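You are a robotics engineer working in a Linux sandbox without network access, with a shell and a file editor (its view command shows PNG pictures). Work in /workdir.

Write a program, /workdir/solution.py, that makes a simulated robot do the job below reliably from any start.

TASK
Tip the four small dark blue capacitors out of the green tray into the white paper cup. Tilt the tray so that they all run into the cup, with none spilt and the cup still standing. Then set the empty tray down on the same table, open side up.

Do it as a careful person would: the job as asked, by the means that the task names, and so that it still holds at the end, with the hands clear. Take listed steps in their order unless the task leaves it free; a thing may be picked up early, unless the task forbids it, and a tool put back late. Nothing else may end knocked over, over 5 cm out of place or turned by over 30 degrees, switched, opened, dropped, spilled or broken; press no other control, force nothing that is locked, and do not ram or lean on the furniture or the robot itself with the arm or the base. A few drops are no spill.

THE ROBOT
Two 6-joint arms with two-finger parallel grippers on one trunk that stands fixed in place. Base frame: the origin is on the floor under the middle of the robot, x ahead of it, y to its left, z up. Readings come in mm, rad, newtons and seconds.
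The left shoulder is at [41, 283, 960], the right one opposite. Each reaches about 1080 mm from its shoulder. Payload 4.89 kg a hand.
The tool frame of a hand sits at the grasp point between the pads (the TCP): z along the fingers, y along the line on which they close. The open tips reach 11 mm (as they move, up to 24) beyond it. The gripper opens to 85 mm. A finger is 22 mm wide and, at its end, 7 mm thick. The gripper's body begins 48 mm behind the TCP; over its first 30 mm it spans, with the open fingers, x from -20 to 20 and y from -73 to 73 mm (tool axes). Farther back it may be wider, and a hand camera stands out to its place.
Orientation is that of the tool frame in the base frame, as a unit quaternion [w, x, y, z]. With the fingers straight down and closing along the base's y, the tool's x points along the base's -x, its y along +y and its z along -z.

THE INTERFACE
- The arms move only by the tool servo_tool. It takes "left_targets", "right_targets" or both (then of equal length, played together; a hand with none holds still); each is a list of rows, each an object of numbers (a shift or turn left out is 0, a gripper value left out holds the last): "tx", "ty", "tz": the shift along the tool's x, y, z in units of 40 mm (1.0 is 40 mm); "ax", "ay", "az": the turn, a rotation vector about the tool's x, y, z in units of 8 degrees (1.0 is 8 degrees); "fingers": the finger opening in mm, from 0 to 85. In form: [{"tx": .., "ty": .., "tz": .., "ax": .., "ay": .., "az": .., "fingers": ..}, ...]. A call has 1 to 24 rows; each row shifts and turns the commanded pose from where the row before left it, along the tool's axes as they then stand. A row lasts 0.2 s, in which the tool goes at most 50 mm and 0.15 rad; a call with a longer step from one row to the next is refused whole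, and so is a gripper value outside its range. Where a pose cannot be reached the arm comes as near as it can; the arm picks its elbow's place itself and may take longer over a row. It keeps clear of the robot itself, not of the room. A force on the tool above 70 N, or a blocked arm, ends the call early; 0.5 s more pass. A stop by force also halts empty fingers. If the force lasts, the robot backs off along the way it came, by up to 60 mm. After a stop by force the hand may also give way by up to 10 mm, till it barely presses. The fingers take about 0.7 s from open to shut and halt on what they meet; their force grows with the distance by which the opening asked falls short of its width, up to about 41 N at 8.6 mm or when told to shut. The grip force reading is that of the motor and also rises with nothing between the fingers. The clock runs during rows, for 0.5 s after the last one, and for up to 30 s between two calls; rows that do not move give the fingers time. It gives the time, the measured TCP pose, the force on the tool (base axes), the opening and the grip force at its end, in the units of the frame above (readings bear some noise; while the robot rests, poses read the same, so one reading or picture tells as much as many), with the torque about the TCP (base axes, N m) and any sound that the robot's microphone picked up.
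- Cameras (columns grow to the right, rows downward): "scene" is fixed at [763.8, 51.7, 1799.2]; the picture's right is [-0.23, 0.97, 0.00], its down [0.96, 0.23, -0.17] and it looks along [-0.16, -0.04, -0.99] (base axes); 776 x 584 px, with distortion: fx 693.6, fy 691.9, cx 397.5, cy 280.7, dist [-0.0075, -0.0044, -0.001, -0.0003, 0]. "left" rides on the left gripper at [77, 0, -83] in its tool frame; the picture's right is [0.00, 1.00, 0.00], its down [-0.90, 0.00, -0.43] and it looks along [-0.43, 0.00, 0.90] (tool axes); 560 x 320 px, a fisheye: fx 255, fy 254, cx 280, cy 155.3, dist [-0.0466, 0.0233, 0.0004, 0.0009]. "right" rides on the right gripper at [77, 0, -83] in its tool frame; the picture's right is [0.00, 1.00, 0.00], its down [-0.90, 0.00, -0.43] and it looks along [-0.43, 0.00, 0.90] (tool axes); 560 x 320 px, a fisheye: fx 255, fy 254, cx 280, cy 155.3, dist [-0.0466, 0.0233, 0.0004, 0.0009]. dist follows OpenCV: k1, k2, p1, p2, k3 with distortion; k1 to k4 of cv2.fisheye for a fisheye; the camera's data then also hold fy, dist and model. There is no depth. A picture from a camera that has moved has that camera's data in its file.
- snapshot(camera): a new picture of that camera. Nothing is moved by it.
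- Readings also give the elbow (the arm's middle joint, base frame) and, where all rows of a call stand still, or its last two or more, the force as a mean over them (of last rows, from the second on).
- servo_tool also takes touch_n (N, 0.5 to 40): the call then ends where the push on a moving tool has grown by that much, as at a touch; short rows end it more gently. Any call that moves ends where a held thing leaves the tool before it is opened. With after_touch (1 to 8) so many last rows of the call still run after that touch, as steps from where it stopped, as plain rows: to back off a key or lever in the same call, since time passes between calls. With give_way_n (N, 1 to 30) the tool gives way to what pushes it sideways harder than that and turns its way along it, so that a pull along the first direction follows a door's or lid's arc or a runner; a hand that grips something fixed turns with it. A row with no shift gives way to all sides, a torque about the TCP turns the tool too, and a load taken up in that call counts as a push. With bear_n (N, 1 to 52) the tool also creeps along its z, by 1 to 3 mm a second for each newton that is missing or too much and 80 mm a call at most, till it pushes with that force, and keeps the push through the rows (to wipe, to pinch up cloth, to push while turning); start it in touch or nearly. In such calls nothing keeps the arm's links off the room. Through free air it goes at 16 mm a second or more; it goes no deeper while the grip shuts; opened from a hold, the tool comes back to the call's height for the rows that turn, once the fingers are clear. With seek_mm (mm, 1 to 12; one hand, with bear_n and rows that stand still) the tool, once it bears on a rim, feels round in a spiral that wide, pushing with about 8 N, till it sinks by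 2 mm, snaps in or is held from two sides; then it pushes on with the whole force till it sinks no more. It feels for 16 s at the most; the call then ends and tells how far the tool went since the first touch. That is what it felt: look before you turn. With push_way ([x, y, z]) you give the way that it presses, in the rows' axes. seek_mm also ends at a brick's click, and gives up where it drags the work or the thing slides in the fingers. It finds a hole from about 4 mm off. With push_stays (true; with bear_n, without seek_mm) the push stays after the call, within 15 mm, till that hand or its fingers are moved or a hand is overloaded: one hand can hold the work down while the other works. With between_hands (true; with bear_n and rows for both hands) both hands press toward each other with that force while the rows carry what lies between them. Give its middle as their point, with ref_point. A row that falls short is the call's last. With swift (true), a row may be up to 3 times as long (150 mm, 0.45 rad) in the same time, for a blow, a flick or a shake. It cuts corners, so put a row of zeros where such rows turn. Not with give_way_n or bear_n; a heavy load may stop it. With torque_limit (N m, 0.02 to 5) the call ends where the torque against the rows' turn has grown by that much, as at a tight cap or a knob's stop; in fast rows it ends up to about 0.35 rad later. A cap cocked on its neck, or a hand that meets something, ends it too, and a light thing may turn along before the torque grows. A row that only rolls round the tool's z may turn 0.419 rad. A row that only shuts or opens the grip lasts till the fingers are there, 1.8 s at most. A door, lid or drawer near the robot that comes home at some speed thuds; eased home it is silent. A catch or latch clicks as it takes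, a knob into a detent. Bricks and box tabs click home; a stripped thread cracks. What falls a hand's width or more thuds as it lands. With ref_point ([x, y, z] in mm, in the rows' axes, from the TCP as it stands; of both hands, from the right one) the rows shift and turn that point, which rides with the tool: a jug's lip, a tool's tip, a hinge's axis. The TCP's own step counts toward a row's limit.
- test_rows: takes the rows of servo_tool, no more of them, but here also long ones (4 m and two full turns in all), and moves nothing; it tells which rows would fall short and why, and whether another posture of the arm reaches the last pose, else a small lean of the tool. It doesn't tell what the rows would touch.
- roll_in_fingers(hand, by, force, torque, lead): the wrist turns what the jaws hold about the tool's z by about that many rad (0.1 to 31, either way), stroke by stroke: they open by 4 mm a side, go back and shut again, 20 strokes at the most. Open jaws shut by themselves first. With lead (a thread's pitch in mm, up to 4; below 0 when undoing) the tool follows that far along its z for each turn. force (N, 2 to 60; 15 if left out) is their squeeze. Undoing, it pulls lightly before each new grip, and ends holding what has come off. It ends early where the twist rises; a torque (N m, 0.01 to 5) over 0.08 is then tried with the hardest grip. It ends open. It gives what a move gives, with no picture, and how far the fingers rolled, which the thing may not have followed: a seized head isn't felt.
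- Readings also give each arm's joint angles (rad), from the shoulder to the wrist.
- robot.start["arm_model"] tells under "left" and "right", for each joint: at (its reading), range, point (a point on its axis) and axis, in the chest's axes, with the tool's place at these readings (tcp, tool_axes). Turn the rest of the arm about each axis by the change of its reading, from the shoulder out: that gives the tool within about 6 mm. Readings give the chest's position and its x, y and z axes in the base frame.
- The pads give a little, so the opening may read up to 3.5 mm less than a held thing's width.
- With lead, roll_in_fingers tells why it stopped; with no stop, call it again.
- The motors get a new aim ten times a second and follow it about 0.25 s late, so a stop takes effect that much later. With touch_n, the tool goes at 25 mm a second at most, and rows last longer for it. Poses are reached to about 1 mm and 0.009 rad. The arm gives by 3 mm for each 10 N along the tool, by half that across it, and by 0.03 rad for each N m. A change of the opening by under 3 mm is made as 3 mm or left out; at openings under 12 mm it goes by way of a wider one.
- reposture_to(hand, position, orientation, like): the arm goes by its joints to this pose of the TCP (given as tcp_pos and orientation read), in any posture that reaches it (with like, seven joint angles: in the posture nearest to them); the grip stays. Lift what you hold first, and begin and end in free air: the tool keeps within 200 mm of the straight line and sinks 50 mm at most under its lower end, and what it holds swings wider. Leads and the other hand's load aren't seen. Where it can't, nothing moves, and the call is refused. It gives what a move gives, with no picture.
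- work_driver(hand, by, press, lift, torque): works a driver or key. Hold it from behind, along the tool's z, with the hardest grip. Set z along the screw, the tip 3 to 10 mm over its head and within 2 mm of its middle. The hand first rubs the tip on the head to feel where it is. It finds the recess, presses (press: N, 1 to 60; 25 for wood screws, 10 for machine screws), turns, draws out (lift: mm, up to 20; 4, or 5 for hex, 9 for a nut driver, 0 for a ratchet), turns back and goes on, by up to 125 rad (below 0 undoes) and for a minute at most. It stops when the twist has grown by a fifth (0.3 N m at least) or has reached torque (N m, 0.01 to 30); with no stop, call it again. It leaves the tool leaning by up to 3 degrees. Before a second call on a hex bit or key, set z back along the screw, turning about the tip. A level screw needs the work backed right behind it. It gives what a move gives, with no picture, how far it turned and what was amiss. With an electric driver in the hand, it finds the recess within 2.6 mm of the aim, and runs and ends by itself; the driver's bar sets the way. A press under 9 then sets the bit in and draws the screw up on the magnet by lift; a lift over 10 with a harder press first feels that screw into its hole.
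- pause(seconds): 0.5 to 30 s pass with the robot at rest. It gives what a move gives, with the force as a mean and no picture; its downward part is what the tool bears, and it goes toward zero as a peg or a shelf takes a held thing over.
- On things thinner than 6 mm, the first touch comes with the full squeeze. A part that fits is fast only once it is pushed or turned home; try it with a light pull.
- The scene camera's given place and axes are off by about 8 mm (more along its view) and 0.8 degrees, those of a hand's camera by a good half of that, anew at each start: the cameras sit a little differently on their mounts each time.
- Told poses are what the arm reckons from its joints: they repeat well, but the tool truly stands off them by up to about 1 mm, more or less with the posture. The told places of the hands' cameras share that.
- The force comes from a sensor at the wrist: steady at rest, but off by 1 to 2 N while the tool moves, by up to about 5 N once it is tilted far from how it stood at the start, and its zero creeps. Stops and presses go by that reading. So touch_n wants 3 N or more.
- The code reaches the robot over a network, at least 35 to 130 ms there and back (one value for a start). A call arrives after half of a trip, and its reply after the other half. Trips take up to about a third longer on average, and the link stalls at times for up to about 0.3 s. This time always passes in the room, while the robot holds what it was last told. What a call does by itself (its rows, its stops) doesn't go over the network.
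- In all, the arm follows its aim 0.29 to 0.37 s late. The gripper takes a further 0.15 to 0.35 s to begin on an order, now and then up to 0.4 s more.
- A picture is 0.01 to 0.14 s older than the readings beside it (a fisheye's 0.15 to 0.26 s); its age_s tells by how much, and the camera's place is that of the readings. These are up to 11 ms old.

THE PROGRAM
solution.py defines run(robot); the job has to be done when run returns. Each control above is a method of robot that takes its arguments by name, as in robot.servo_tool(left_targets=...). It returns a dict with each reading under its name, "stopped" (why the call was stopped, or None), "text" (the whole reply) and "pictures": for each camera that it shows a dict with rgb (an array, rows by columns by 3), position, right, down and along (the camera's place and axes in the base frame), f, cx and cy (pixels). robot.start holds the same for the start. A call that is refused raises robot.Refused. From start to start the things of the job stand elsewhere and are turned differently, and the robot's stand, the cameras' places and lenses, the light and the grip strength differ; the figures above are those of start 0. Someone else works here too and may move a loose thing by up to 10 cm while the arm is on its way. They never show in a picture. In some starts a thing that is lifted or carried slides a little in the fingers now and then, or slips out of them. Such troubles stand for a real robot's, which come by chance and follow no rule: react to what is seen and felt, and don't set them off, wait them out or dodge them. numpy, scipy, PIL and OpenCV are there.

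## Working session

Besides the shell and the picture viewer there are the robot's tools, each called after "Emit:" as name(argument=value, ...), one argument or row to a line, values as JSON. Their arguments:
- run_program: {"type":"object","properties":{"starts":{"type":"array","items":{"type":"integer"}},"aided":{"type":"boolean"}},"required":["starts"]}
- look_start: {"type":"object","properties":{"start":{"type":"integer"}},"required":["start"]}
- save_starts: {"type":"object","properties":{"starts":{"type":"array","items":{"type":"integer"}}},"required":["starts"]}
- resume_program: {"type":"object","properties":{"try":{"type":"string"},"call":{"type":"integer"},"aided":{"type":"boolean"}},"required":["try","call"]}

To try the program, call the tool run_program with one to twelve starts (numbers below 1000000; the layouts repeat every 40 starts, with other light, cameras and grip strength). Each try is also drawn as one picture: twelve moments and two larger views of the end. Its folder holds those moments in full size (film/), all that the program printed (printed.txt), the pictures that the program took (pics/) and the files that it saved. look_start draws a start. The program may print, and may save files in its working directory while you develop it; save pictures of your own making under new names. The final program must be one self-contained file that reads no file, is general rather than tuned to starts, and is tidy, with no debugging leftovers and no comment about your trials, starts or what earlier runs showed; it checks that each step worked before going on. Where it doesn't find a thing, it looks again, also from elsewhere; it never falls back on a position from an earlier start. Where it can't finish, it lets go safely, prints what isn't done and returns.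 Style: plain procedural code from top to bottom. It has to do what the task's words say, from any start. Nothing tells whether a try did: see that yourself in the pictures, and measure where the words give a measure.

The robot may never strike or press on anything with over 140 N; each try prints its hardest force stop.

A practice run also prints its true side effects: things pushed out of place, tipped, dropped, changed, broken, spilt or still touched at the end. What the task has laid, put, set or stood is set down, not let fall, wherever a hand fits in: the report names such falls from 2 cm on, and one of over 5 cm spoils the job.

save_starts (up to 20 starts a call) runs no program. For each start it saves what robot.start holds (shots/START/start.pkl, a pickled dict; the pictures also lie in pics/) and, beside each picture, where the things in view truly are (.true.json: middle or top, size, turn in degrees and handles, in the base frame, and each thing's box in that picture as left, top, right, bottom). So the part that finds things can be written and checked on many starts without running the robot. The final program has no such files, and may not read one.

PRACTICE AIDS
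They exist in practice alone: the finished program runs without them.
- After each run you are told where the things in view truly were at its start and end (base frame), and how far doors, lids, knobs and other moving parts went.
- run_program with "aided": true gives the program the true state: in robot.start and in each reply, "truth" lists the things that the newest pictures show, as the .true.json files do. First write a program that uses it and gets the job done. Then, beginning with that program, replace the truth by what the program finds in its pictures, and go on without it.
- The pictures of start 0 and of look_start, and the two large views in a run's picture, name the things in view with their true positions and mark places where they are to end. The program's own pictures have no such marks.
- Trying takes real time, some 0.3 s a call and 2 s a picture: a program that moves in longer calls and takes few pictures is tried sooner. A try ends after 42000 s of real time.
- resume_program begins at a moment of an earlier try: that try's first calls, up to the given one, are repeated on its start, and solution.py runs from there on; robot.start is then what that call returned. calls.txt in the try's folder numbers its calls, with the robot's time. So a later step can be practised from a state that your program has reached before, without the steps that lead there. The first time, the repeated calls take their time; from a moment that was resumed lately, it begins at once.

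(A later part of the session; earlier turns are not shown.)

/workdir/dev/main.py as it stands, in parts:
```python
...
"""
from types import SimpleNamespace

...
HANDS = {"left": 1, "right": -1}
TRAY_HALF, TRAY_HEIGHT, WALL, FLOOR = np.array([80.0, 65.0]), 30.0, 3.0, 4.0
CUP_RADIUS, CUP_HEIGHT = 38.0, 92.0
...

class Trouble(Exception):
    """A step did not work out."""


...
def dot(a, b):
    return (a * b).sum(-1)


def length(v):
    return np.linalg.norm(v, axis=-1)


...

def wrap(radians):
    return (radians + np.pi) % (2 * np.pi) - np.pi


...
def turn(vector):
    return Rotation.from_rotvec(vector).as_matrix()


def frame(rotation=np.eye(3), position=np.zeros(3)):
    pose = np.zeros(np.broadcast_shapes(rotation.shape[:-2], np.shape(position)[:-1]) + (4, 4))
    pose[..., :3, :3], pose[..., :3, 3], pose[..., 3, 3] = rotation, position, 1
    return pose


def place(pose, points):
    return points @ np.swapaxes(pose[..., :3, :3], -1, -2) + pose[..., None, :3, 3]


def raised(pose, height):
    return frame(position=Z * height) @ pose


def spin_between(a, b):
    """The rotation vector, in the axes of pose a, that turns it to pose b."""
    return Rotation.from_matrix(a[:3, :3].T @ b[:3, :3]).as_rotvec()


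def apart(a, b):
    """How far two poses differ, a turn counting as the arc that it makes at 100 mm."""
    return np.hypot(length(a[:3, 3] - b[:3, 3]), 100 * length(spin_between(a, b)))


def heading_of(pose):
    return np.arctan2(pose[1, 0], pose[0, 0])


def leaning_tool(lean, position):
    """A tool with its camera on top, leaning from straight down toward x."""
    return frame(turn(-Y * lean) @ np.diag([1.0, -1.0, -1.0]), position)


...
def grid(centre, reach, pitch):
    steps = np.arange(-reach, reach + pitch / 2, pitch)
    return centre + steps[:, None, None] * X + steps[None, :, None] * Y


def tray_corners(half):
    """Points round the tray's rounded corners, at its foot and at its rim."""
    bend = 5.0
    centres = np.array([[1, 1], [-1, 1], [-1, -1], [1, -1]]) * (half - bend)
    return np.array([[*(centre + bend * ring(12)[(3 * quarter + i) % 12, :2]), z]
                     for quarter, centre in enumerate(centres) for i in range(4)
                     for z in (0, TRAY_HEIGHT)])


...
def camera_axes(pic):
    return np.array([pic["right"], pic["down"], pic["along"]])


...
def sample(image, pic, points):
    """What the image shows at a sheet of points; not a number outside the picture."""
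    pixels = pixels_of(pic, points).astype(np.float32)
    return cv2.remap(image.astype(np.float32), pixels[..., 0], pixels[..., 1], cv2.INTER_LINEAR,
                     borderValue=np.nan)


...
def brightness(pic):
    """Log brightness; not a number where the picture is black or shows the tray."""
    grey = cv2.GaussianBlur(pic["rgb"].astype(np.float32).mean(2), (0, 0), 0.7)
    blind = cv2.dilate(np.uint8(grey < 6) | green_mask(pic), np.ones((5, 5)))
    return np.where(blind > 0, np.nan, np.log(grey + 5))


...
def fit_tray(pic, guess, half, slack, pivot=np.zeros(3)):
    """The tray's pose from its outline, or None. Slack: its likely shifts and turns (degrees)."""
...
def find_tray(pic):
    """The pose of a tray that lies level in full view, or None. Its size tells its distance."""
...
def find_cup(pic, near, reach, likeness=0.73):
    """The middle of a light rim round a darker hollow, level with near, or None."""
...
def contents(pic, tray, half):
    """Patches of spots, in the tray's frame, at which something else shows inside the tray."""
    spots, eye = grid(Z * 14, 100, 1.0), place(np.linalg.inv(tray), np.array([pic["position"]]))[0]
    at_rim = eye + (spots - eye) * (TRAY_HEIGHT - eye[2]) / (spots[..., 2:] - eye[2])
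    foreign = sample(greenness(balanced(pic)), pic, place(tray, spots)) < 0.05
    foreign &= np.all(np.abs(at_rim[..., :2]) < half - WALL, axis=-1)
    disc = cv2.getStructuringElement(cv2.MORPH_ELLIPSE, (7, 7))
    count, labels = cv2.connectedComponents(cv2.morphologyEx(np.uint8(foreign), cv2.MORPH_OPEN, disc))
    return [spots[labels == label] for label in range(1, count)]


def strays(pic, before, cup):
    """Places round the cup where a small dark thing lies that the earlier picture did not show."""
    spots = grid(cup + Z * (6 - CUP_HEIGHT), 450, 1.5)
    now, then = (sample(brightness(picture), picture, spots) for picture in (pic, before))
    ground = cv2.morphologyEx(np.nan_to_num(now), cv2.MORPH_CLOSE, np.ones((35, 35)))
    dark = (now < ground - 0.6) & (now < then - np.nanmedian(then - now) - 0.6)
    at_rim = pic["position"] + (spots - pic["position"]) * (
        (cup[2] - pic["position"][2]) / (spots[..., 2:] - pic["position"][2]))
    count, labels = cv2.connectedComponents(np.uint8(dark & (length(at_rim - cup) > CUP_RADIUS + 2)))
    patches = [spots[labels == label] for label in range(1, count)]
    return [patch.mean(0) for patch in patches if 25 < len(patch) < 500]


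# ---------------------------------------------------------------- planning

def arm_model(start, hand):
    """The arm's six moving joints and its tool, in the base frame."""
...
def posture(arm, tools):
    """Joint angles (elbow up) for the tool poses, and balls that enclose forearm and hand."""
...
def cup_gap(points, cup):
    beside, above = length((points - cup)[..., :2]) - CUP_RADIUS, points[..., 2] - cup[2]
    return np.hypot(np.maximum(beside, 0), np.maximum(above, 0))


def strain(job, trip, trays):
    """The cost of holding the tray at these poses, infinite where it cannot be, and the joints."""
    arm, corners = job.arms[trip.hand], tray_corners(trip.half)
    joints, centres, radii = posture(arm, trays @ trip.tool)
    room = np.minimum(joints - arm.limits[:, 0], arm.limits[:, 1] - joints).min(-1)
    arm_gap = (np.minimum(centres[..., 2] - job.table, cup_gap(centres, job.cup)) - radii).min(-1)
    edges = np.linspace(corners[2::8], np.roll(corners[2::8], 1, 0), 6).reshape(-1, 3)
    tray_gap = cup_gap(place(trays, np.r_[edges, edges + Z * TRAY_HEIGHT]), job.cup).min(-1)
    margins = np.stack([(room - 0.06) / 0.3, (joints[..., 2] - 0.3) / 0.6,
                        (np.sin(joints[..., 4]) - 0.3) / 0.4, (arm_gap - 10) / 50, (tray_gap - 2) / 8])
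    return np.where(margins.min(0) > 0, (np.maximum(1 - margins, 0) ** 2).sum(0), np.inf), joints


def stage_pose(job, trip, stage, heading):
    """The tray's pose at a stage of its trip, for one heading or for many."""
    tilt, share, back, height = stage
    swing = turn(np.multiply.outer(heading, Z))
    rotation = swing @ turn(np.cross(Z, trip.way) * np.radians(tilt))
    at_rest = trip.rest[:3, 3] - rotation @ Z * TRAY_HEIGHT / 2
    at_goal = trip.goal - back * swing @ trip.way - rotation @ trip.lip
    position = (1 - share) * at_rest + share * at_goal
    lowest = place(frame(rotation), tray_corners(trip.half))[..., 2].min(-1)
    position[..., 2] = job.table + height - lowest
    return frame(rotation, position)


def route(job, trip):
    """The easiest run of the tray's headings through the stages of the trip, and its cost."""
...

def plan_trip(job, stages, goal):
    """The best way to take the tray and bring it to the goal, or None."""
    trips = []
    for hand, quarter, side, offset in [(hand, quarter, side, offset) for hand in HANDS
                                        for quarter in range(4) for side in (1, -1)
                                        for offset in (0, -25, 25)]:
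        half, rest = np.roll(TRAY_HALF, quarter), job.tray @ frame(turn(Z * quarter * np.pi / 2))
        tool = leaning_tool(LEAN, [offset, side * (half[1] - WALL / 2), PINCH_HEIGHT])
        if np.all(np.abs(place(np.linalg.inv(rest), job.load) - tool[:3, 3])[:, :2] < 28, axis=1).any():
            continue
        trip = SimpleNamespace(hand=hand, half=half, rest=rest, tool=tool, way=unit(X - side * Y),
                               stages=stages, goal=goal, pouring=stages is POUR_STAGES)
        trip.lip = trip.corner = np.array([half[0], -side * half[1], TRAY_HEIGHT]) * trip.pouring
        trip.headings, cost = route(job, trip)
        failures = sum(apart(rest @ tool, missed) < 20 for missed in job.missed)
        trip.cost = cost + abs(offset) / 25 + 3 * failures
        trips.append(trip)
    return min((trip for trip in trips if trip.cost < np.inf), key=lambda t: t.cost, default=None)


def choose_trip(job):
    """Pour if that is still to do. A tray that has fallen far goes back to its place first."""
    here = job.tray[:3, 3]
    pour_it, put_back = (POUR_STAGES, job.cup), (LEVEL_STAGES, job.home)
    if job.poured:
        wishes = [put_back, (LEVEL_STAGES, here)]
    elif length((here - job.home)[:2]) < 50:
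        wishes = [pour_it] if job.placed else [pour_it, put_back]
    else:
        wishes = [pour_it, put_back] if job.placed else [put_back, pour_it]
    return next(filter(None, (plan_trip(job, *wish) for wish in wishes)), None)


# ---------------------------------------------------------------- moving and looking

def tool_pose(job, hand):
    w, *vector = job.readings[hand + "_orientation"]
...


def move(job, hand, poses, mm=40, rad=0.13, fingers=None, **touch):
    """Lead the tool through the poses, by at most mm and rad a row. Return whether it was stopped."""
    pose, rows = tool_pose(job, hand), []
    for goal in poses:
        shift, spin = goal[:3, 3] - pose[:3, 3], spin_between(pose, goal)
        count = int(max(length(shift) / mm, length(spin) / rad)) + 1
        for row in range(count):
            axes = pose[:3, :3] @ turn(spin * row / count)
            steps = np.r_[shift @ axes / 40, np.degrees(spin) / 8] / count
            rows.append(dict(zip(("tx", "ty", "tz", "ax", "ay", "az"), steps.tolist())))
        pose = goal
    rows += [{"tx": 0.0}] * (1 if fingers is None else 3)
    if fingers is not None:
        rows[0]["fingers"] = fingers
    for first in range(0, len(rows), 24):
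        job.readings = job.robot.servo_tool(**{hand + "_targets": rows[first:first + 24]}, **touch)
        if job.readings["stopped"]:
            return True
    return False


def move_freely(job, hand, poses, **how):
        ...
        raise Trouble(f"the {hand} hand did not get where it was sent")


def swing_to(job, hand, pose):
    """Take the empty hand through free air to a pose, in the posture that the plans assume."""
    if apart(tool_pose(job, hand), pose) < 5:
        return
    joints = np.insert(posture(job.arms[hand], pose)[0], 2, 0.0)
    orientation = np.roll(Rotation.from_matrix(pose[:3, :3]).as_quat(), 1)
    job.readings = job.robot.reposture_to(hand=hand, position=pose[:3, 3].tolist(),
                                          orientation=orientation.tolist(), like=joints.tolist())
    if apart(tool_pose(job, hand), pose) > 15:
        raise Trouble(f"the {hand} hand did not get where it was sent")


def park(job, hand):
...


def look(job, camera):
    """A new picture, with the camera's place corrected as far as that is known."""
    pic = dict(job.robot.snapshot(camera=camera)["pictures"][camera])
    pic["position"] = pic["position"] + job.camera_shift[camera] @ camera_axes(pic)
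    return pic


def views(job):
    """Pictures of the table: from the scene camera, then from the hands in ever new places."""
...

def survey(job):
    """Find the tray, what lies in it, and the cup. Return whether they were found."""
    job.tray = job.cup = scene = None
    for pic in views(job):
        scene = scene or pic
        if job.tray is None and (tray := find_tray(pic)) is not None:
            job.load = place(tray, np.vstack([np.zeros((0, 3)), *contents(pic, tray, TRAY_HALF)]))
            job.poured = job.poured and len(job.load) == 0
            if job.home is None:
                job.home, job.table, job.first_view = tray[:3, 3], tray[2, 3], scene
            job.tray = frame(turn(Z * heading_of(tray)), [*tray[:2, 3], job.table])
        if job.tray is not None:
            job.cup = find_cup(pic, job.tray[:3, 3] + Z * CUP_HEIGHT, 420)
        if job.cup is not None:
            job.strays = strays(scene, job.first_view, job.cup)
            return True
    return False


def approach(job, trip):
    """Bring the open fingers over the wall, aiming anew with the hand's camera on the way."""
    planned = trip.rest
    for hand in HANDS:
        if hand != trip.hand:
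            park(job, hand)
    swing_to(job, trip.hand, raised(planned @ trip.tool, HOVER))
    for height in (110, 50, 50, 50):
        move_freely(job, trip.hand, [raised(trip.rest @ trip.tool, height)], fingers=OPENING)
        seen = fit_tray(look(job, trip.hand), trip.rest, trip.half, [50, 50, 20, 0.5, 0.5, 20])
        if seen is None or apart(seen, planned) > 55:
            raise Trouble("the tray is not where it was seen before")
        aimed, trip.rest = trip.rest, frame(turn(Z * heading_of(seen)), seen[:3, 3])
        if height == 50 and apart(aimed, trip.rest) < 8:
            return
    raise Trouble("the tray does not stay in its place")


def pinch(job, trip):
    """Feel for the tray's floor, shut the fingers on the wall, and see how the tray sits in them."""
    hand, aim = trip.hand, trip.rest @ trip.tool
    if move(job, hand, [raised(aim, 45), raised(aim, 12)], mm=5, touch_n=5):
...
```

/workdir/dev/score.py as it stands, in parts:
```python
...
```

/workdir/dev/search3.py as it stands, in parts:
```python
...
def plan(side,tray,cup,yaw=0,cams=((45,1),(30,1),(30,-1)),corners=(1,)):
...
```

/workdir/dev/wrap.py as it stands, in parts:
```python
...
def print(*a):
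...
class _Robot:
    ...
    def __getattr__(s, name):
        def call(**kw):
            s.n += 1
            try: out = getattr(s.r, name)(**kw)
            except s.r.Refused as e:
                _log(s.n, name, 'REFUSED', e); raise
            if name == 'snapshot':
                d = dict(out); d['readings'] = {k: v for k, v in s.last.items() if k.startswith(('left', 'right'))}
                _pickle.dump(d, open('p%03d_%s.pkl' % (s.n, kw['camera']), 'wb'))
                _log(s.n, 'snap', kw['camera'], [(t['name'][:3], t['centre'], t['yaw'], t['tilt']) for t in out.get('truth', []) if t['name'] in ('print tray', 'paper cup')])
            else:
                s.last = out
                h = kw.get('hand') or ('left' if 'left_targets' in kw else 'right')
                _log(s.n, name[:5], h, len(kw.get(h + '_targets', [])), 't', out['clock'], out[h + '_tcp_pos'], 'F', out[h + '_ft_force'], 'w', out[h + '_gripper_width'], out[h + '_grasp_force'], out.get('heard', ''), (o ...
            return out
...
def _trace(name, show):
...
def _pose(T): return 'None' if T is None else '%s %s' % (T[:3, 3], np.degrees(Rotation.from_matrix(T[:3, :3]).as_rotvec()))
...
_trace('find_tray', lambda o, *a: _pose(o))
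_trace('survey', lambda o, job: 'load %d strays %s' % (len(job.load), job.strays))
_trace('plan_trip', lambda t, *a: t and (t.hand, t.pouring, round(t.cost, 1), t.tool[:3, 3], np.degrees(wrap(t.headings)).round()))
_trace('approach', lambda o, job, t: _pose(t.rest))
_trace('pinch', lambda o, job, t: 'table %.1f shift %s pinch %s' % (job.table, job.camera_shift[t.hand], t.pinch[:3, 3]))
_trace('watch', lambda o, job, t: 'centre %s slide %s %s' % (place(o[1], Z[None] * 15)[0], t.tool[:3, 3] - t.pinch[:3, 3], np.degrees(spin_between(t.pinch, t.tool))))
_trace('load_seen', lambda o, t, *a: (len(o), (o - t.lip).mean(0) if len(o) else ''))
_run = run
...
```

```bash
cd /workdir/dev; python - <<'EOF'
s=open('main.py').read()
a=s.index('LEAN = '); b=s.index('class Trouble')
s=s[:a]+'''TIP_LENGTH, TIP_HALF_WIDTH = 24.0, 11.0
LEAN, PINCH_HEIGHT, OPENING = np.radians(50), 30.0, 32.0
TIP_CLEARANCE = 2.5
HOVER = 180.0
ATTEMPTS = 20

# A stage of a trip: the tray's tilt in degrees, the share of the way to the goal, how far
# it stays behind the goal, and the height of its lowest point over the table.
POUR_STAGES = ([(tilt, 0, 0, 20) for tilt in (0, 15, 30)] + [(30, 0, 0, 50), (30, 0, 0, 80)]
               + [(30, share, 45, CUP_HEIGHT + 15) for share in (0.1, 0.4, 0.7, 1)]
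               + [(tilt, 1, 18, CUP_HEIGHT + 11) for tilt in (36, 48, 60, 72, 84, 100, 113, 126)])
LIFTED, GATHERED, BEFORE_CUP, OVER_CUP, BRINK, TIPPED = 0, 2, 8, 13, 14, 16
LEVEL_STAGES = [(0, share, 0, 30) for share in np.linspace(0, 1, 5)]


'''+s[b:]

a=s.index('def strays'); b=s.index('# ---------------------------------------------------------------- planning')
s=s[:a]+'''def strays(pic, cup, near, reach, before=None):
    """Patches of spots on the table at which something small and dark lies, and did not before."""
    spots = grid(np.array([*near[:2], cup[2] - CUP_HEIGHT + 6]), reach, 1.5)
    light = sample(brightness(pic), pic, spots)
    ground = cv2.morphologyEx(np.nan_to_num(light), cv2.MORPH_CLOSE, np.ones((31, 31)))
    if before is not None:
        earlier = sample(brightness(before), pic, spots)
        ground = np.fmin(ground, earlier - np.nanmedian(earlier - light))
    outside_cup = length(in_line(pic["position"], spots, cup[2]) - cup) > CUP_RADIUS + 2
    dark = np.uint8((light < ground - 0.6) & outside_cup)
    count, labels = cv2.connectedComponents(cv2.morphologyEx(dark, cv2.MORPH_OPEN, np.ones((3, 3))))
    patches = [spots[labels == label] for label in range(1, count)]
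    return [patch for patch in patches if len(patch) > 30 and np.ptp(patch, axis=0).max() < 60]


'''+s[b:]
s=s.replace("    at_rim = eye + (spots - eye) * (TRAY_HEIGHT - eye[2]) / (spots[..., 2:] - eye[2])\n","")
s=s.replace("np.abs(at_rim[..., :2]) < half - WALL","np.abs(in_line(eye, spots, TRAY_HEIGHT)[..., :2]) < half - WALL")
s=s.replace('''def tray_corners(half):''','''def in_line(eye, points, height):
    """Where the lines of sight from the eye to the points pass that height."""
    return eye + (points - eye) * (height - eye[2]) / (points[..., 2:] - eye[2])


def tray_corners(half):''')

a=s.index('def strain'); b=s.index('def stage_pose(')
s=s[:a]+'''def penalty(*margins):
    """Nothing for margins above 1, rising as they shrink, and infinite once one is used up."""
    margins = np.stack(margins)
    return np.where(margins.min(0) > 0, (np.maximum(1 - margins, 0) ** 2).sum(0), np.inf)


def arm_strain(job, hand, tools):
    """The cost of these tool poses for the joints and for nearness to table and cup; the joints."""
    arm = job.arms[hand]
    joints, centres, radii = posture(arm, tools)
    room = np.minimum(joints - arm.limits[:, 0], arm.limits[:, 1] - joints).min(-1)
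    gap = (np.minimum(centres[..., 2] - job.table, cup_gap(centres, job.cup)) - radii).min(-1)
    return penalty((room - 0.06) / 0.3, (joints[..., 2] - 0.25) / 0.65,
                   (np.sin(joints[..., 4]) - 0.25) / 0.45, (gap - 10) / 50), joints


def strain(job, trip, trays):
    """The same for holding the tray at these poses, with its own nearness to the cup."""
    foot = tray_corners(trip.half)[2::8]
    edges = np.linspace(foot, np.roll(foot, 1, 0), 6).reshape(-1, 3)
    gap = cup_gap(place(trays, np.r_[edges, edges + Z * TRAY_HEIGHT]), job.cup).min(-1)
    cost, joints = arm_strain(job, trip.hand, trays @ trip.tool)
    return cost + penalty((gap - 2) / 8), joints


'''+s[b:]

a=s.index('def choose_trip'); b=s.index('# ---------------------------------------------------------------- moving')
s=s[:b].rstrip()+'''


def plan_pick(job, patch):
    """The hand and tool poses that take a spilt capacitor and lay it in the tray, or None."""
    spot = np.array([*patch.mean(0)[:2], job.table])
    if sum(length(missed[:3, 3] - spot) < 45 for missed in job.missed) >= 3:
        return None
    axis = np.linalg.svd(patch - patch.mean(0), full_matrices=False)[2][0]
    slots = place(job.tray, grid(Z * FLOOR, 20, 20).reshape(-1, 3))
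    slot = max(slots, key=lambda slot: length(job.load - slot).min(initial=100))
    others = np.vstack([place(job.tray, grid(Z * 10, 1, 0.1).reshape(-1, 3) * [*TRAY_HALF, 1]),
                        *(other for other in job.strays if other is not patch)])
    fingers = np.array([[0, y, z] for y in (-25, 25) for z in (-40, -10, 20)])
    picks = []
    for hand, lean, heading in product(HANDS, np.radians([25, 50]), np.radians(range(0, 360, 15))):
        tool = frame(turn(Z * heading), spot) @ leaning_tool(lean, np.zeros(3))
        take = frame(position=Z * TIP_CLEARANCE - tool[:3, :3] @ [-TIP_HALF_WIDTH, 0, TIP_LENGTH]) @ tool
        lay, points = frame(position=slot - spot) @ take, place(take, fingers)
        gap = min(cup_gap(points, job.cup).min(), length(points[:, None] - others).min())
        cost = arm_strain(job, hand, np.stack([take, raised(take, HOVER), lay]))[0].sum()
        cost += 3 * dot(take[:3, 1], axis) ** 2 + max(20 - gap, 0) / 3 + lean
        cost += 3 * sum(apart(take, missed) < 40 for missed in job.missed)
        picks.append(SimpleNamespace(hand=hand, take=take, lay=lay, spot=spot, cost=cost))
    return cheapest(picks)


'''+s[b:]
s=s.replace('''def plan_trip(job, stages, goal):''','''def cheapest(plans):
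    return min((plan for plan in plans if plan.cost < np.inf), key=lambda plan: plan.cost, default=None)


def plan_trip(job, stages, goal):''')
s=s.replace("    return min((trip for trip in trips if trip.cost < np.inf), key=lambda t: t.cost, default=None)","    return cheapest(trips)")
a=s.index('    for hand, quarter, side, offset in ['); b=s.index('        half, rest = np.roll')
s=s[:a]+"    for hand, quarter, side, offset in product(HANDS, range(4), (1, -1), (0, -25, 25)):\n"+s[b:]
s=s.replace("from types import","from itertools import product\nfrom types import")

s=s.replace('''def swing_to(job''','''def feel_down(job, hand, aim, high, low):
    """Lower the tool until it touches, slowly from low on. Return its height over the aim."""
    if not (move(job, hand, [raised(aim, high), raised(aim, low)], mm=5, touch_n=5)
            or move(job, hand, [raised(aim, -20)], mm=2, touch_n=4)):
        raise Trouble("the hand felt nothing under it")
    return tool_pose(job, hand)[2, 3] - aim[2, 3]


def shut_at(job, hand, aim, opening):
    """Feel for the ground under the open fingers and shut them just over it. Return the aim's error."""
    error = feel_down(job, hand, aim, 45, 10) + TIP_CLEARANCE
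    if error > 12:
        raise Trouble("a finger met something on its way down")
    move_freely(job, hand, [raised(aim, error)], mm=10)
    move(job, hand, [raised(aim, error)], fingers=opening)
    return error


def let_go(job, hand, opening):
    """Open the fingers and lift the hand clear."""
    move(job, hand, [tool_pose(job, hand)], fingers=opening)
    tool = tool_pose(job, hand)
    rise = max(job.table + PINCH_HEIGHT + HOVER - tool[2, 3], 0)
    move(job, hand, [raised(tool, min(rise, 40)), raised(tool, rise)], mm=20)


def swing_to(job''')
s=s.replace('''def look(job, camera):''','''def hover(job, hand, pose):
    """Bring this hand high over a pose, with the other one out of the way."""
    park(job, "right" if hand == "left" else "left")
    swing_to(job, hand, raised(pose, HOVER))


def look(job, camera):''')
s=s.replace('''def move(job, hand, poses''','''def width(job, hand):
    return job.readings[hand + "_gripper_width"]


def move(job, hand, poses''')

a=s.index('def survey')
s=s[:a]+'''def survey(job):
    """Find the tray, what lies in it, the cup, and what is spilt. Return whether both were found."""
    job.tray = job.cup = scene = None
    for pic in views(job):
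        scene = scene or pic
        if job.tray is None and (tray := find_tray(pic)) is not None:
            job.load = place(tray, joined(contents(pic, tray, TRAY_HALF)))
            job.poured = job.poured and len(job.load) == 0
            job.sighting = tray[:3, 3] if pic is scene else None
            if job.home is None:
                job.home, job.table, job.first_view = tray[:3, 3], tray[2, 3], scene
            job.tray = frame(turn(Z * heading_of(tray)), [*tray[:2, 3], job.table])
        if job.tray is not None:
            job.cup = find_cup(pic, job.tray[:3, 3] + Z * CUP_HEIGHT, 420)
        if job.cup is not None:
            job.strays = strays(scene, job.cup, (job.cup + job.home) / 2, 400, job.first_view)
            return True
    return False


def approach(job, trip):
    """Bring the open fingers over the wall, aiming anew with the hand's camera on the way."""
    planned = trip.rest
    hover(job, trip.hand, planned @ trip.tool)
    for height in (110, 50, 50, 50):
        move_freely(job, trip.hand, [raised(trip.rest @ trip.tool, height)], fingers=OPENING)
        seen = fit_tray(look(job, trip.hand), trip.rest, trip.half, [50, 50, 20, 0.5, 0.5, 20])
        if seen is None or apart(seen, planned) > 55:
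            raise Trouble("the tray is not where it was seen before")
        aimed, trip.rest = trip.rest, frame(turn(Z * heading_of(seen)), seen[:3, 3])
        if height == 50 and apart(aimed, trip.rest) < 8:
            return
    raise Trouble("the tray does not stay in its place")


def holding(job, trip):
    return 1.2 < width(job, trip.hand) < WALL + 4.5


def pinch(job, trip):
    """Shut the fingers on the wall. The first pinch also tells the table's height."""
    trip.rest = raised(trip.rest, shut_at(job, trip.hand, trip.rest @ trip.tool, 0))
    if not holding(job, trip):
        raise Trouble("the fingers did not shut on the tray's wall")
    if not job.table_felt:
        job.table, job.table_felt = trip.rest[2, 3], True
        job.cup[2] = job.table + CUP_HEIGHT
        if length((trip.rest[:3, 3] - job.home)[:2]) < 50:
            job.home = trip.rest[:3, 3]


def calibrate(job, trip):
    """Correct the cameras' places by the tray, whose wall lies between the pads at a known depth."""
    pic, tool, spot = look(job, trip.hand), tool_pose(job, trip.hand), trip.tool[:3, 3]
    tray = tool @ np.linalg.inv(trip.tool)
    seen = fit_tray(pic, tray, trip.half, [20, 20, 20, 0.3, 0.3, 2], spot)
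    if seen is None or apart(seen, tray) > 25:
        raise Trouble("the tray does not show between the fingers")
    error = place(seen, spot[None])[0] - tool[:3, 3]
    shift = -np.array([dot(error, tool[:3, 1]), 0, error[2] / pic["along"][2]])
    job.camera_shift[trip.hand] += shift
    trip.pinch = trip.tool = np.linalg.inv(frame(position=shift @ camera_axes(pic)) @ seen) @ tool
    if job.sighting is not None and length((trip.rest[:3, 3] - job.sighting)[:2]) < 35:
        job.camera_shift["scene"] += camera_axes(job.first_view) @ (trip.rest[:3, 3] - job.sighting)


def watch(job, trip):
    """See how the tray sits in the fingers now. Return the picture and the tray's pose, if seen."""
    for _ in range(2):
        if holding(job, trip):
            pic, tool = look(job, trip.hand), tool_pose(job, trip.hand)
            tray = fit_tray(pic, tool @ np.linalg.inv(trip.pinch), trip.half, [8, 1, 10, 2, 8, 1],
                            trip.pinch[:3, 3])
            if tray is not None:
                trip.tool = np.linalg.inv(tray) @ tool
                return pic, tray
        job.readings = job.robot.pause(seconds=0.5)
    if not holding(job, trip):
        raise Trouble("the tray has left the fingers")
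    return None, None


def load_seen(trip, pic, tray):
    """Spots at which capacitors show in the held tray, from its corner; the hand is left out."""
    return joined(patch - trip.corner for patch in contents(pic, tray, trip.half)
                  if length((patch - trip.tool[:3, 3])[:, :2]).min() > 15 and len(patch) > 80)


def stage_poses(job, trip):
    return np.array([stage_pose(job, trip, *pair) for pair in zip(trip.stages, trip.headings)])


def nearest_stage(job, trip):
    tool = tool_pose(job, trip.hand)
    return int(np.argmin([apart(tool, pose @ trip.tool) for pose in stage_poses(job, trip)]))


def carry_on(job, trip, last, mm=20, rad=0.07):
    """Take the tray on to that stage of its trip. Return the picture and the tray's pose there."""
    trays = stage_poses(job, trip)[min(nearest_stage(job, trip) + 1, last):last + 1]
    tools = trays @ trip.tool
    if np.isinf(strain(job, trip, trays)[0].sum()):
        raise Trouble("the way ahead is out of the arm's reach")
    stopped = move(job, trip.hand, tools, mm=mm, rad=rad)
    pic, tray = watch(job, trip)
    if stopped or apart(tool_pose(job, trip.hand), tools[-1]) > 8:
        raise Trouble("the tray did not get where it was sent")
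    if tray is None:
        raise Trouble("the tray is not seen clearly in the fingers")
    slid = max((trip.tool[2, 3] - PINCH_HEIGHT) / 8, length(spin_between(trip.tool, trip.pinch)) / 0.2)
    if slid > (1 if last < OVER_CUP else 2):
        raise Trouble("the tray has slid too far in the fingers")
    return pic, tray


def aim_lip(job, trip, stage, **pace):
    """Carry the tray to a stage by the cup, and aim the gathered capacitors at the cup from there."""
    sideways = np.cross(Z, trip.way)
    for _ in range(4):
        pic, tray = carry_on(job, trip, stage, **pace)
        expected, cup = job.cup, find_cup(pic, job.cup, 130)
        if cup is None:
            raise Trouble("the cup is not seen beside the tray")
        job.cup = trip.goal = cup
        spread = load_seen(trip, pic, tray) @ sideways
        if len(spread):
            trip.lip = trip.corner + sideways * np.clip(0.3 * (spread.min() + spread.max()), -10, 10)
        if length(cup - expected) < 12:
            return
    raise Trouble("the cup does not stay in its place")


def pour(job, trip):
    """Gather the capacitors in the corner, bring that over the cup and tip them in."""
    carry_on(job, trip, LIFTED, mm=8)
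    if (cup := find_cup(look(job, "scene"), job.cup, 130)) is not None:
        job.cup = trip.goal = cup
    headings, cost = route(job, trip)
    if np.isinf(cost):
        raise Trouble("the cup cannot be reached with this grip")
    trip.headings = headings
    carry_on(job, trip, GATHERED, mm=15, rad=0.04)
    aim_lip(job, trip, BEFORE_CUP)
    aim_lip(job, trip, OVER_CUP, mm=15)
    carry_on(job, trip, BRINK, mm=10, rad=0.04)
    pic, tray = carry_on(job, trip, TIPPED, mm=10, rad=0.02)
    job.poured = not any(length(load_seen(trip, pic, tray)[:, :2]) < 60)


def set_down(job, trip):
    """Bring the tray back level and lower it until the table bears it."""
    stage = nearest_stage(job, trip)
    for _ in range(3):
        if trip.pouring and stage > LIFTED:
            way_back = stage_poses(job, trip)[stage - 1::-1]
            move(job, trip.hand, way_back @ trip.tool, mm=25, rad=0.1)
            watch(job, trip)
            stage = nearest_stage(job, trip)
    over = stage_poses(job, trip)[LIFTED if trip.pouring else stage]
    feel_down(job, trip.hand, raised(over, job.table - over[2, 3]) @ trip.tool, 12, 8)
    _, tray = watch(job, trip)
    if tray is None or abs(tray[2, 3] - job.table) > 6 or tray[2, 2] < np.cos(0.1):
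        raise Trouble("the tray did not come to rest on the table")


def make_trip(job, trip):
    """Take the tray, pour or shift it, and put it down again whatever happens on the way."""
    job.missed.append(trip.rest @ trip.tool)
    try:
        approach(job, trip)
        pinch(job, trip)
        calibrate(job, trip)
        job.missed.pop()
        job.placed = False
        try:
            if trip.pouring:
                pour(job, trip)
            else:
                carry_on(job, trip, LIFTED, mm=8)
                carry_on(job, trip, len(LEVEL_STAGES) - 1)
        except Trouble as trouble:
            if not holding(job, trip):
                raise
            print(f"Putting the tray down: {trouble}.")
        set_down(job, trip)
        job.placed = True
    finally:
        let_go(job, trip.hand, OPENING)


def fetch_stray(job, pick):
    """Take a spilt capacitor off the table and lay it in the tray, to be tipped out again."""
    hand, opening = pick.hand, 44
    job.missed.append(pick.take)
    hover(job, hand, pick.take)
    try:
        move_freely(job, hand, [raised(pick.take, 110)], fingers=75)
        offsets = [(patch.mean(0) - pick.spot) * [1, 1, 0]
                   for patch in strays(look(job, hand), job.cup, pick.spot, 60)]
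        if not offsets or length(offset := min(offsets, key=length)) > 20:
            raise Trouble("no capacitor lies where one seemed to")
        take = frame(position=offset) @ pick.take
        move_freely(job, hand, [raised(take, 110)], fingers=opening)
        shut_at(job, hand, take, 7)
        if not 9 < width(job, hand) < 30:
            raise Trouble("the fingers did not shut on the capacitor")
        opening = width(job, hand) + 12
        low_way = raised(np.linspace(take, pick.lay, 12), 45)
        height = 45 if cup_gap(low_way[:, :3, 3], job.cup).min() > 90 else CUP_HEIGHT + 25
        stopped = move(job, hand, [raised(take, height), raised(pick.lay, height)], mm=20)
        if stopped or width(job, hand) < 9:
            raise Trouble("the capacitor has left the fingers")
        feel_down(job, hand, pick.lay, 35, 8)
        job.missed.pop()
        job.poured = False
    finally:
        let_go(job, hand, opening)


def not_done(job):
    """What the job still lacks."""
    checks = [(job.tray is not None, "the tray is not to be seen"),
              (job.tray is None or job.cup is not None, "no standing cup is to be seen"),
              (job.poured, "the tray is not tipped out into the cup"),
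              (not job.strays, "something lies spilt on the table"),
              (job.placed, "the tray is not properly set down")]
    return [lack for met, lack in checks if not met]


def run(robot):
    job = SimpleNamespace(robot=robot, readings=robot.start, tray=None, cup=None, home=None,
                          strays=[], missed=[], table_felt=False, poured=False, placed=True,
                          arms={hand: arm_model(robot.start, hand) for hand in HANDS},
                          camera_shift={camera: np.zeros(3) for camera in ("scene", *HANDS)})
    for attempts_left in range(ATTEMPTS, -1, -1):
        try:
            if not survey(job) or not attempts_left:
                break
            if pick := cheapest(filter(None, (plan_pick(job, patch) for patch in job.strays))):
                fetch_stray(job, pick)
            elif job.poured and job.placed:
                break
            elif trip := choose_trip(job):
                make_trip(job, trip)
            else:
                print("No grip on the tray lets the arm go where it has to.")
                break
        except (Trouble, robot.Refused) as trouble:
            print(f"Looking again: {trouble}.")
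    lacks = not_done(job)
    print("Not done: " + "; ".join(lacks) + "." if lacks else "Done.")
'''
s=s.replace('''def wrap(radians):''','''def joined(patches):
    return np.vstack([np.zeros((0, 3)), *patches])


def wrap(radians):''')
open('main.py','w').write(s)
w=open('wrap.py').read()
w=w.replace("job.strays)","[p.mean(0)[:2].round().tolist() for p in job.strays])")
w=w.replace("_trace('pinch'","_trace('plan_pick', lambda p, *a: p and (p.hand, round(p.cost, 1), _pose(p.take)))\n_trace('calibrate'").replace("'table %.1f shift %s pinch %s' % (job.table,","'table %.1f scene %s shift %s pinch %s' % (job.table, job.camera_shift['scene'],")
w=w.replace("lambda o, job, t: 'centre","lambda o, job, t: 'slide unseen' if o[1] is None else 'centre").replace("(o - t.lip).mean(0)","o.mean(0)")
w=w.replace("in ('print tray', 'paper cup')])","in ('print tray', 'paper cup')], [[int(v) for v in t['centre']] for t in out.get('truth', []) if t['name'] == 'capacitor'] if kw['camera'] == 'scene' else '')")
open('wrap.py','w').write(w)
EOF
cd ..; cat dev/main.py dev/wrap.py > solution.py; python -c "import ast;ast.parse(open('solution.py').read())"; python -m pyflakes dev/main.py 2>&1 | head; wc -l dev/main.py
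```

```text
python3.13: No module named pyflakes
834 dev/main.py
```

Emit:
run_program(
  starts=[54,2,82],
  aided=true,
)

```text
start 54: the program ran to its end; ended at 98 s after 57 calls; force stops 0; side effects: none; picture: runs/010_start54/film.png
truly, at the start (base frame, mm): print tray middle [760.0, 120.0, 755.0], turned -90.0 degrees; paper cup middle [779.0, -101.0, 786.0], turned 177.0 degrees; capacitor middle [760.0, 100.0, 755.0], turned 180.0 degrees; capacitor middle [760.0, 140.0, 755.0], turned 180.0 degrees; capacitor middle [780.0, 120.0, 755.0], turned 180.0 degrees; capacitor middle [740.0, 120.0, 755.0], turned 180.0 degrees; third wall-side table top top [995.0, 534.0, 740.0], turned -89.0 degrees
truly, at the end (base frame, mm): print tray middle [766.0, 120.0, 755.0], turned -90.0 degrees; paper cup middle [774.0, -102.0, 786.0], turned 180.0 degrees; capacitor middle [777.0, -101.0, 757.0], turned -83.0 degrees; capacitor middle [788.0, -110.0, 752.0], turned -33.0 degrees; capacitor middle [779.0, -89.0, 752.0], turned -97.0 degrees; capacitor middle [759.0, -99.0, 752.0], turned -9.0 degrees; third wall-side table top top [995.0, 534.0, 740.0], turned -89.0 degrees
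Looking again: the tray has left the fingers.
Done.

start 2: the program ran to its end; ended at 66 s after 37 calls; force stops 0; side effects: none; picture: runs/010_start2/film.png
truly, at the start (base frame, mm): print tray middle [860.0, 120.0, 755.0], turned -90.0 degrees; paper cup middle [879.0, -101.0, 786.0], turned 177.0 degrees; capacitor middle [860.0, 100.0, 755.0], turned 180.0 degrees; capacitor middle [860.0, 140.0, 755.0], turned 180.0 degrees; capacitor middle [880.0, 120.0, 755.0], turned 180.0 degrees; capacitor middle [840.0, 120.0, 755.0], turned 180.0 degrees; third wall-side table top top [1095.0, 533.0, 740.0], turned -89.0 degrees
truly, at the end (base frame, mm): print tray middle [863.0, 121.0, 755.0], turned -90.0 degrees; paper cup middle [877.0, -104.0, 786.0], turned 178.0 degrees; capacitor middle [874.0, -123.0, 758.0], turned 164.0 degrees; capacitor middle [883.0, -94.0, 752.0], turned 165.0 degrees; capacitor middle [870.0, -94.0, 752.0], turned 165.0 degrees; capacitor middle [878.0, -111.0, 757.0], turned -119.0 degrees; third wall-side table top top [1095.0, 533.0, 740.0], turned -89.0 degrees
Done.

start 82: the program ran to its end; ended at 63 s after 36 calls; force stops 0; side effects: none; picture: runs/010_start82/film.png
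truly, at the start (base frame, mm): print tray middle [860.0, 120.0, 755.0], turned -90.0 degrees; paper cup middle [879.0, -101.0, 786.0], turned 177.0 degrees; capacitor middle [860.0, 100.0, 755.0], turned 180.0 degrees; capacitor middle [860.0, 140.0, 755.0], turned 180.0 degrees; capacitor middle [880.0, 120.0, 755.0], turned 180.0 degrees; capacitor middle [840.0, 120.0, 755.0], turned 180.0 degrees; third wall-side table top top [1095.0, 533.0, 740.0], turned -89.0 degrees
truly, at the end (base frame, mm): print tray middle [862.0, 118.0, 755.0], turned -90.0 degrees; paper cup middle [876.0, -104.0, 786.0], turned 177.0 degrees; capacitor middle [873.0, -88.0, 757.0], turned -151.0 degrees; capacitor middle [886.0, -99.0, 752.0], turned 138.0 degrees; capacitor middle [870.0, -118.0, 774.0], turned 72.0 degrees; third wall-side table top top [1095.0, 533.0, 740.0], turned -89.0 degrees
Done.
```

```bash
cd /workdir/dev; python score.py ../runs/010*; grep -h -A1 -E 'find_cup|calib' ../runs/010_start2/log.txt | grep -E 'find_cup|calib|load_seen' | cut -c1-130
```

```text
010_start2 in 4/4 cup tilt 0 moved 4 tray tilt 0 z 755 [] []
010_start54 in 4/4 cup tilt 0 moved 5 tray tilt 0 z 755 [] ['lost z814.7 after tilt 0']
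010_start82 in 3/3 cup tilt 0 moved 4 tray tilt 0 z 755 [] []
    find_cup [892.1 -98.2 842.4]
    calibrate table 740.1 scene [17.4  9.1  8.8] shift [ 1.6  0.  -7.3] pinch [-22.1  78.5  30. ]
    find_cup [873.5 -97.7 832.1]
    find_cup [873.5 -95.  832.1]
    load_seen (1257, array([-11. ,  15.9, -16. ]))
    find_cup [875.1 -97.9 832.1]
    load_seen (1370, array([-11.5,  16.1, -16. ]))
    find_cup [ 872.2 -101.   832.1]
```

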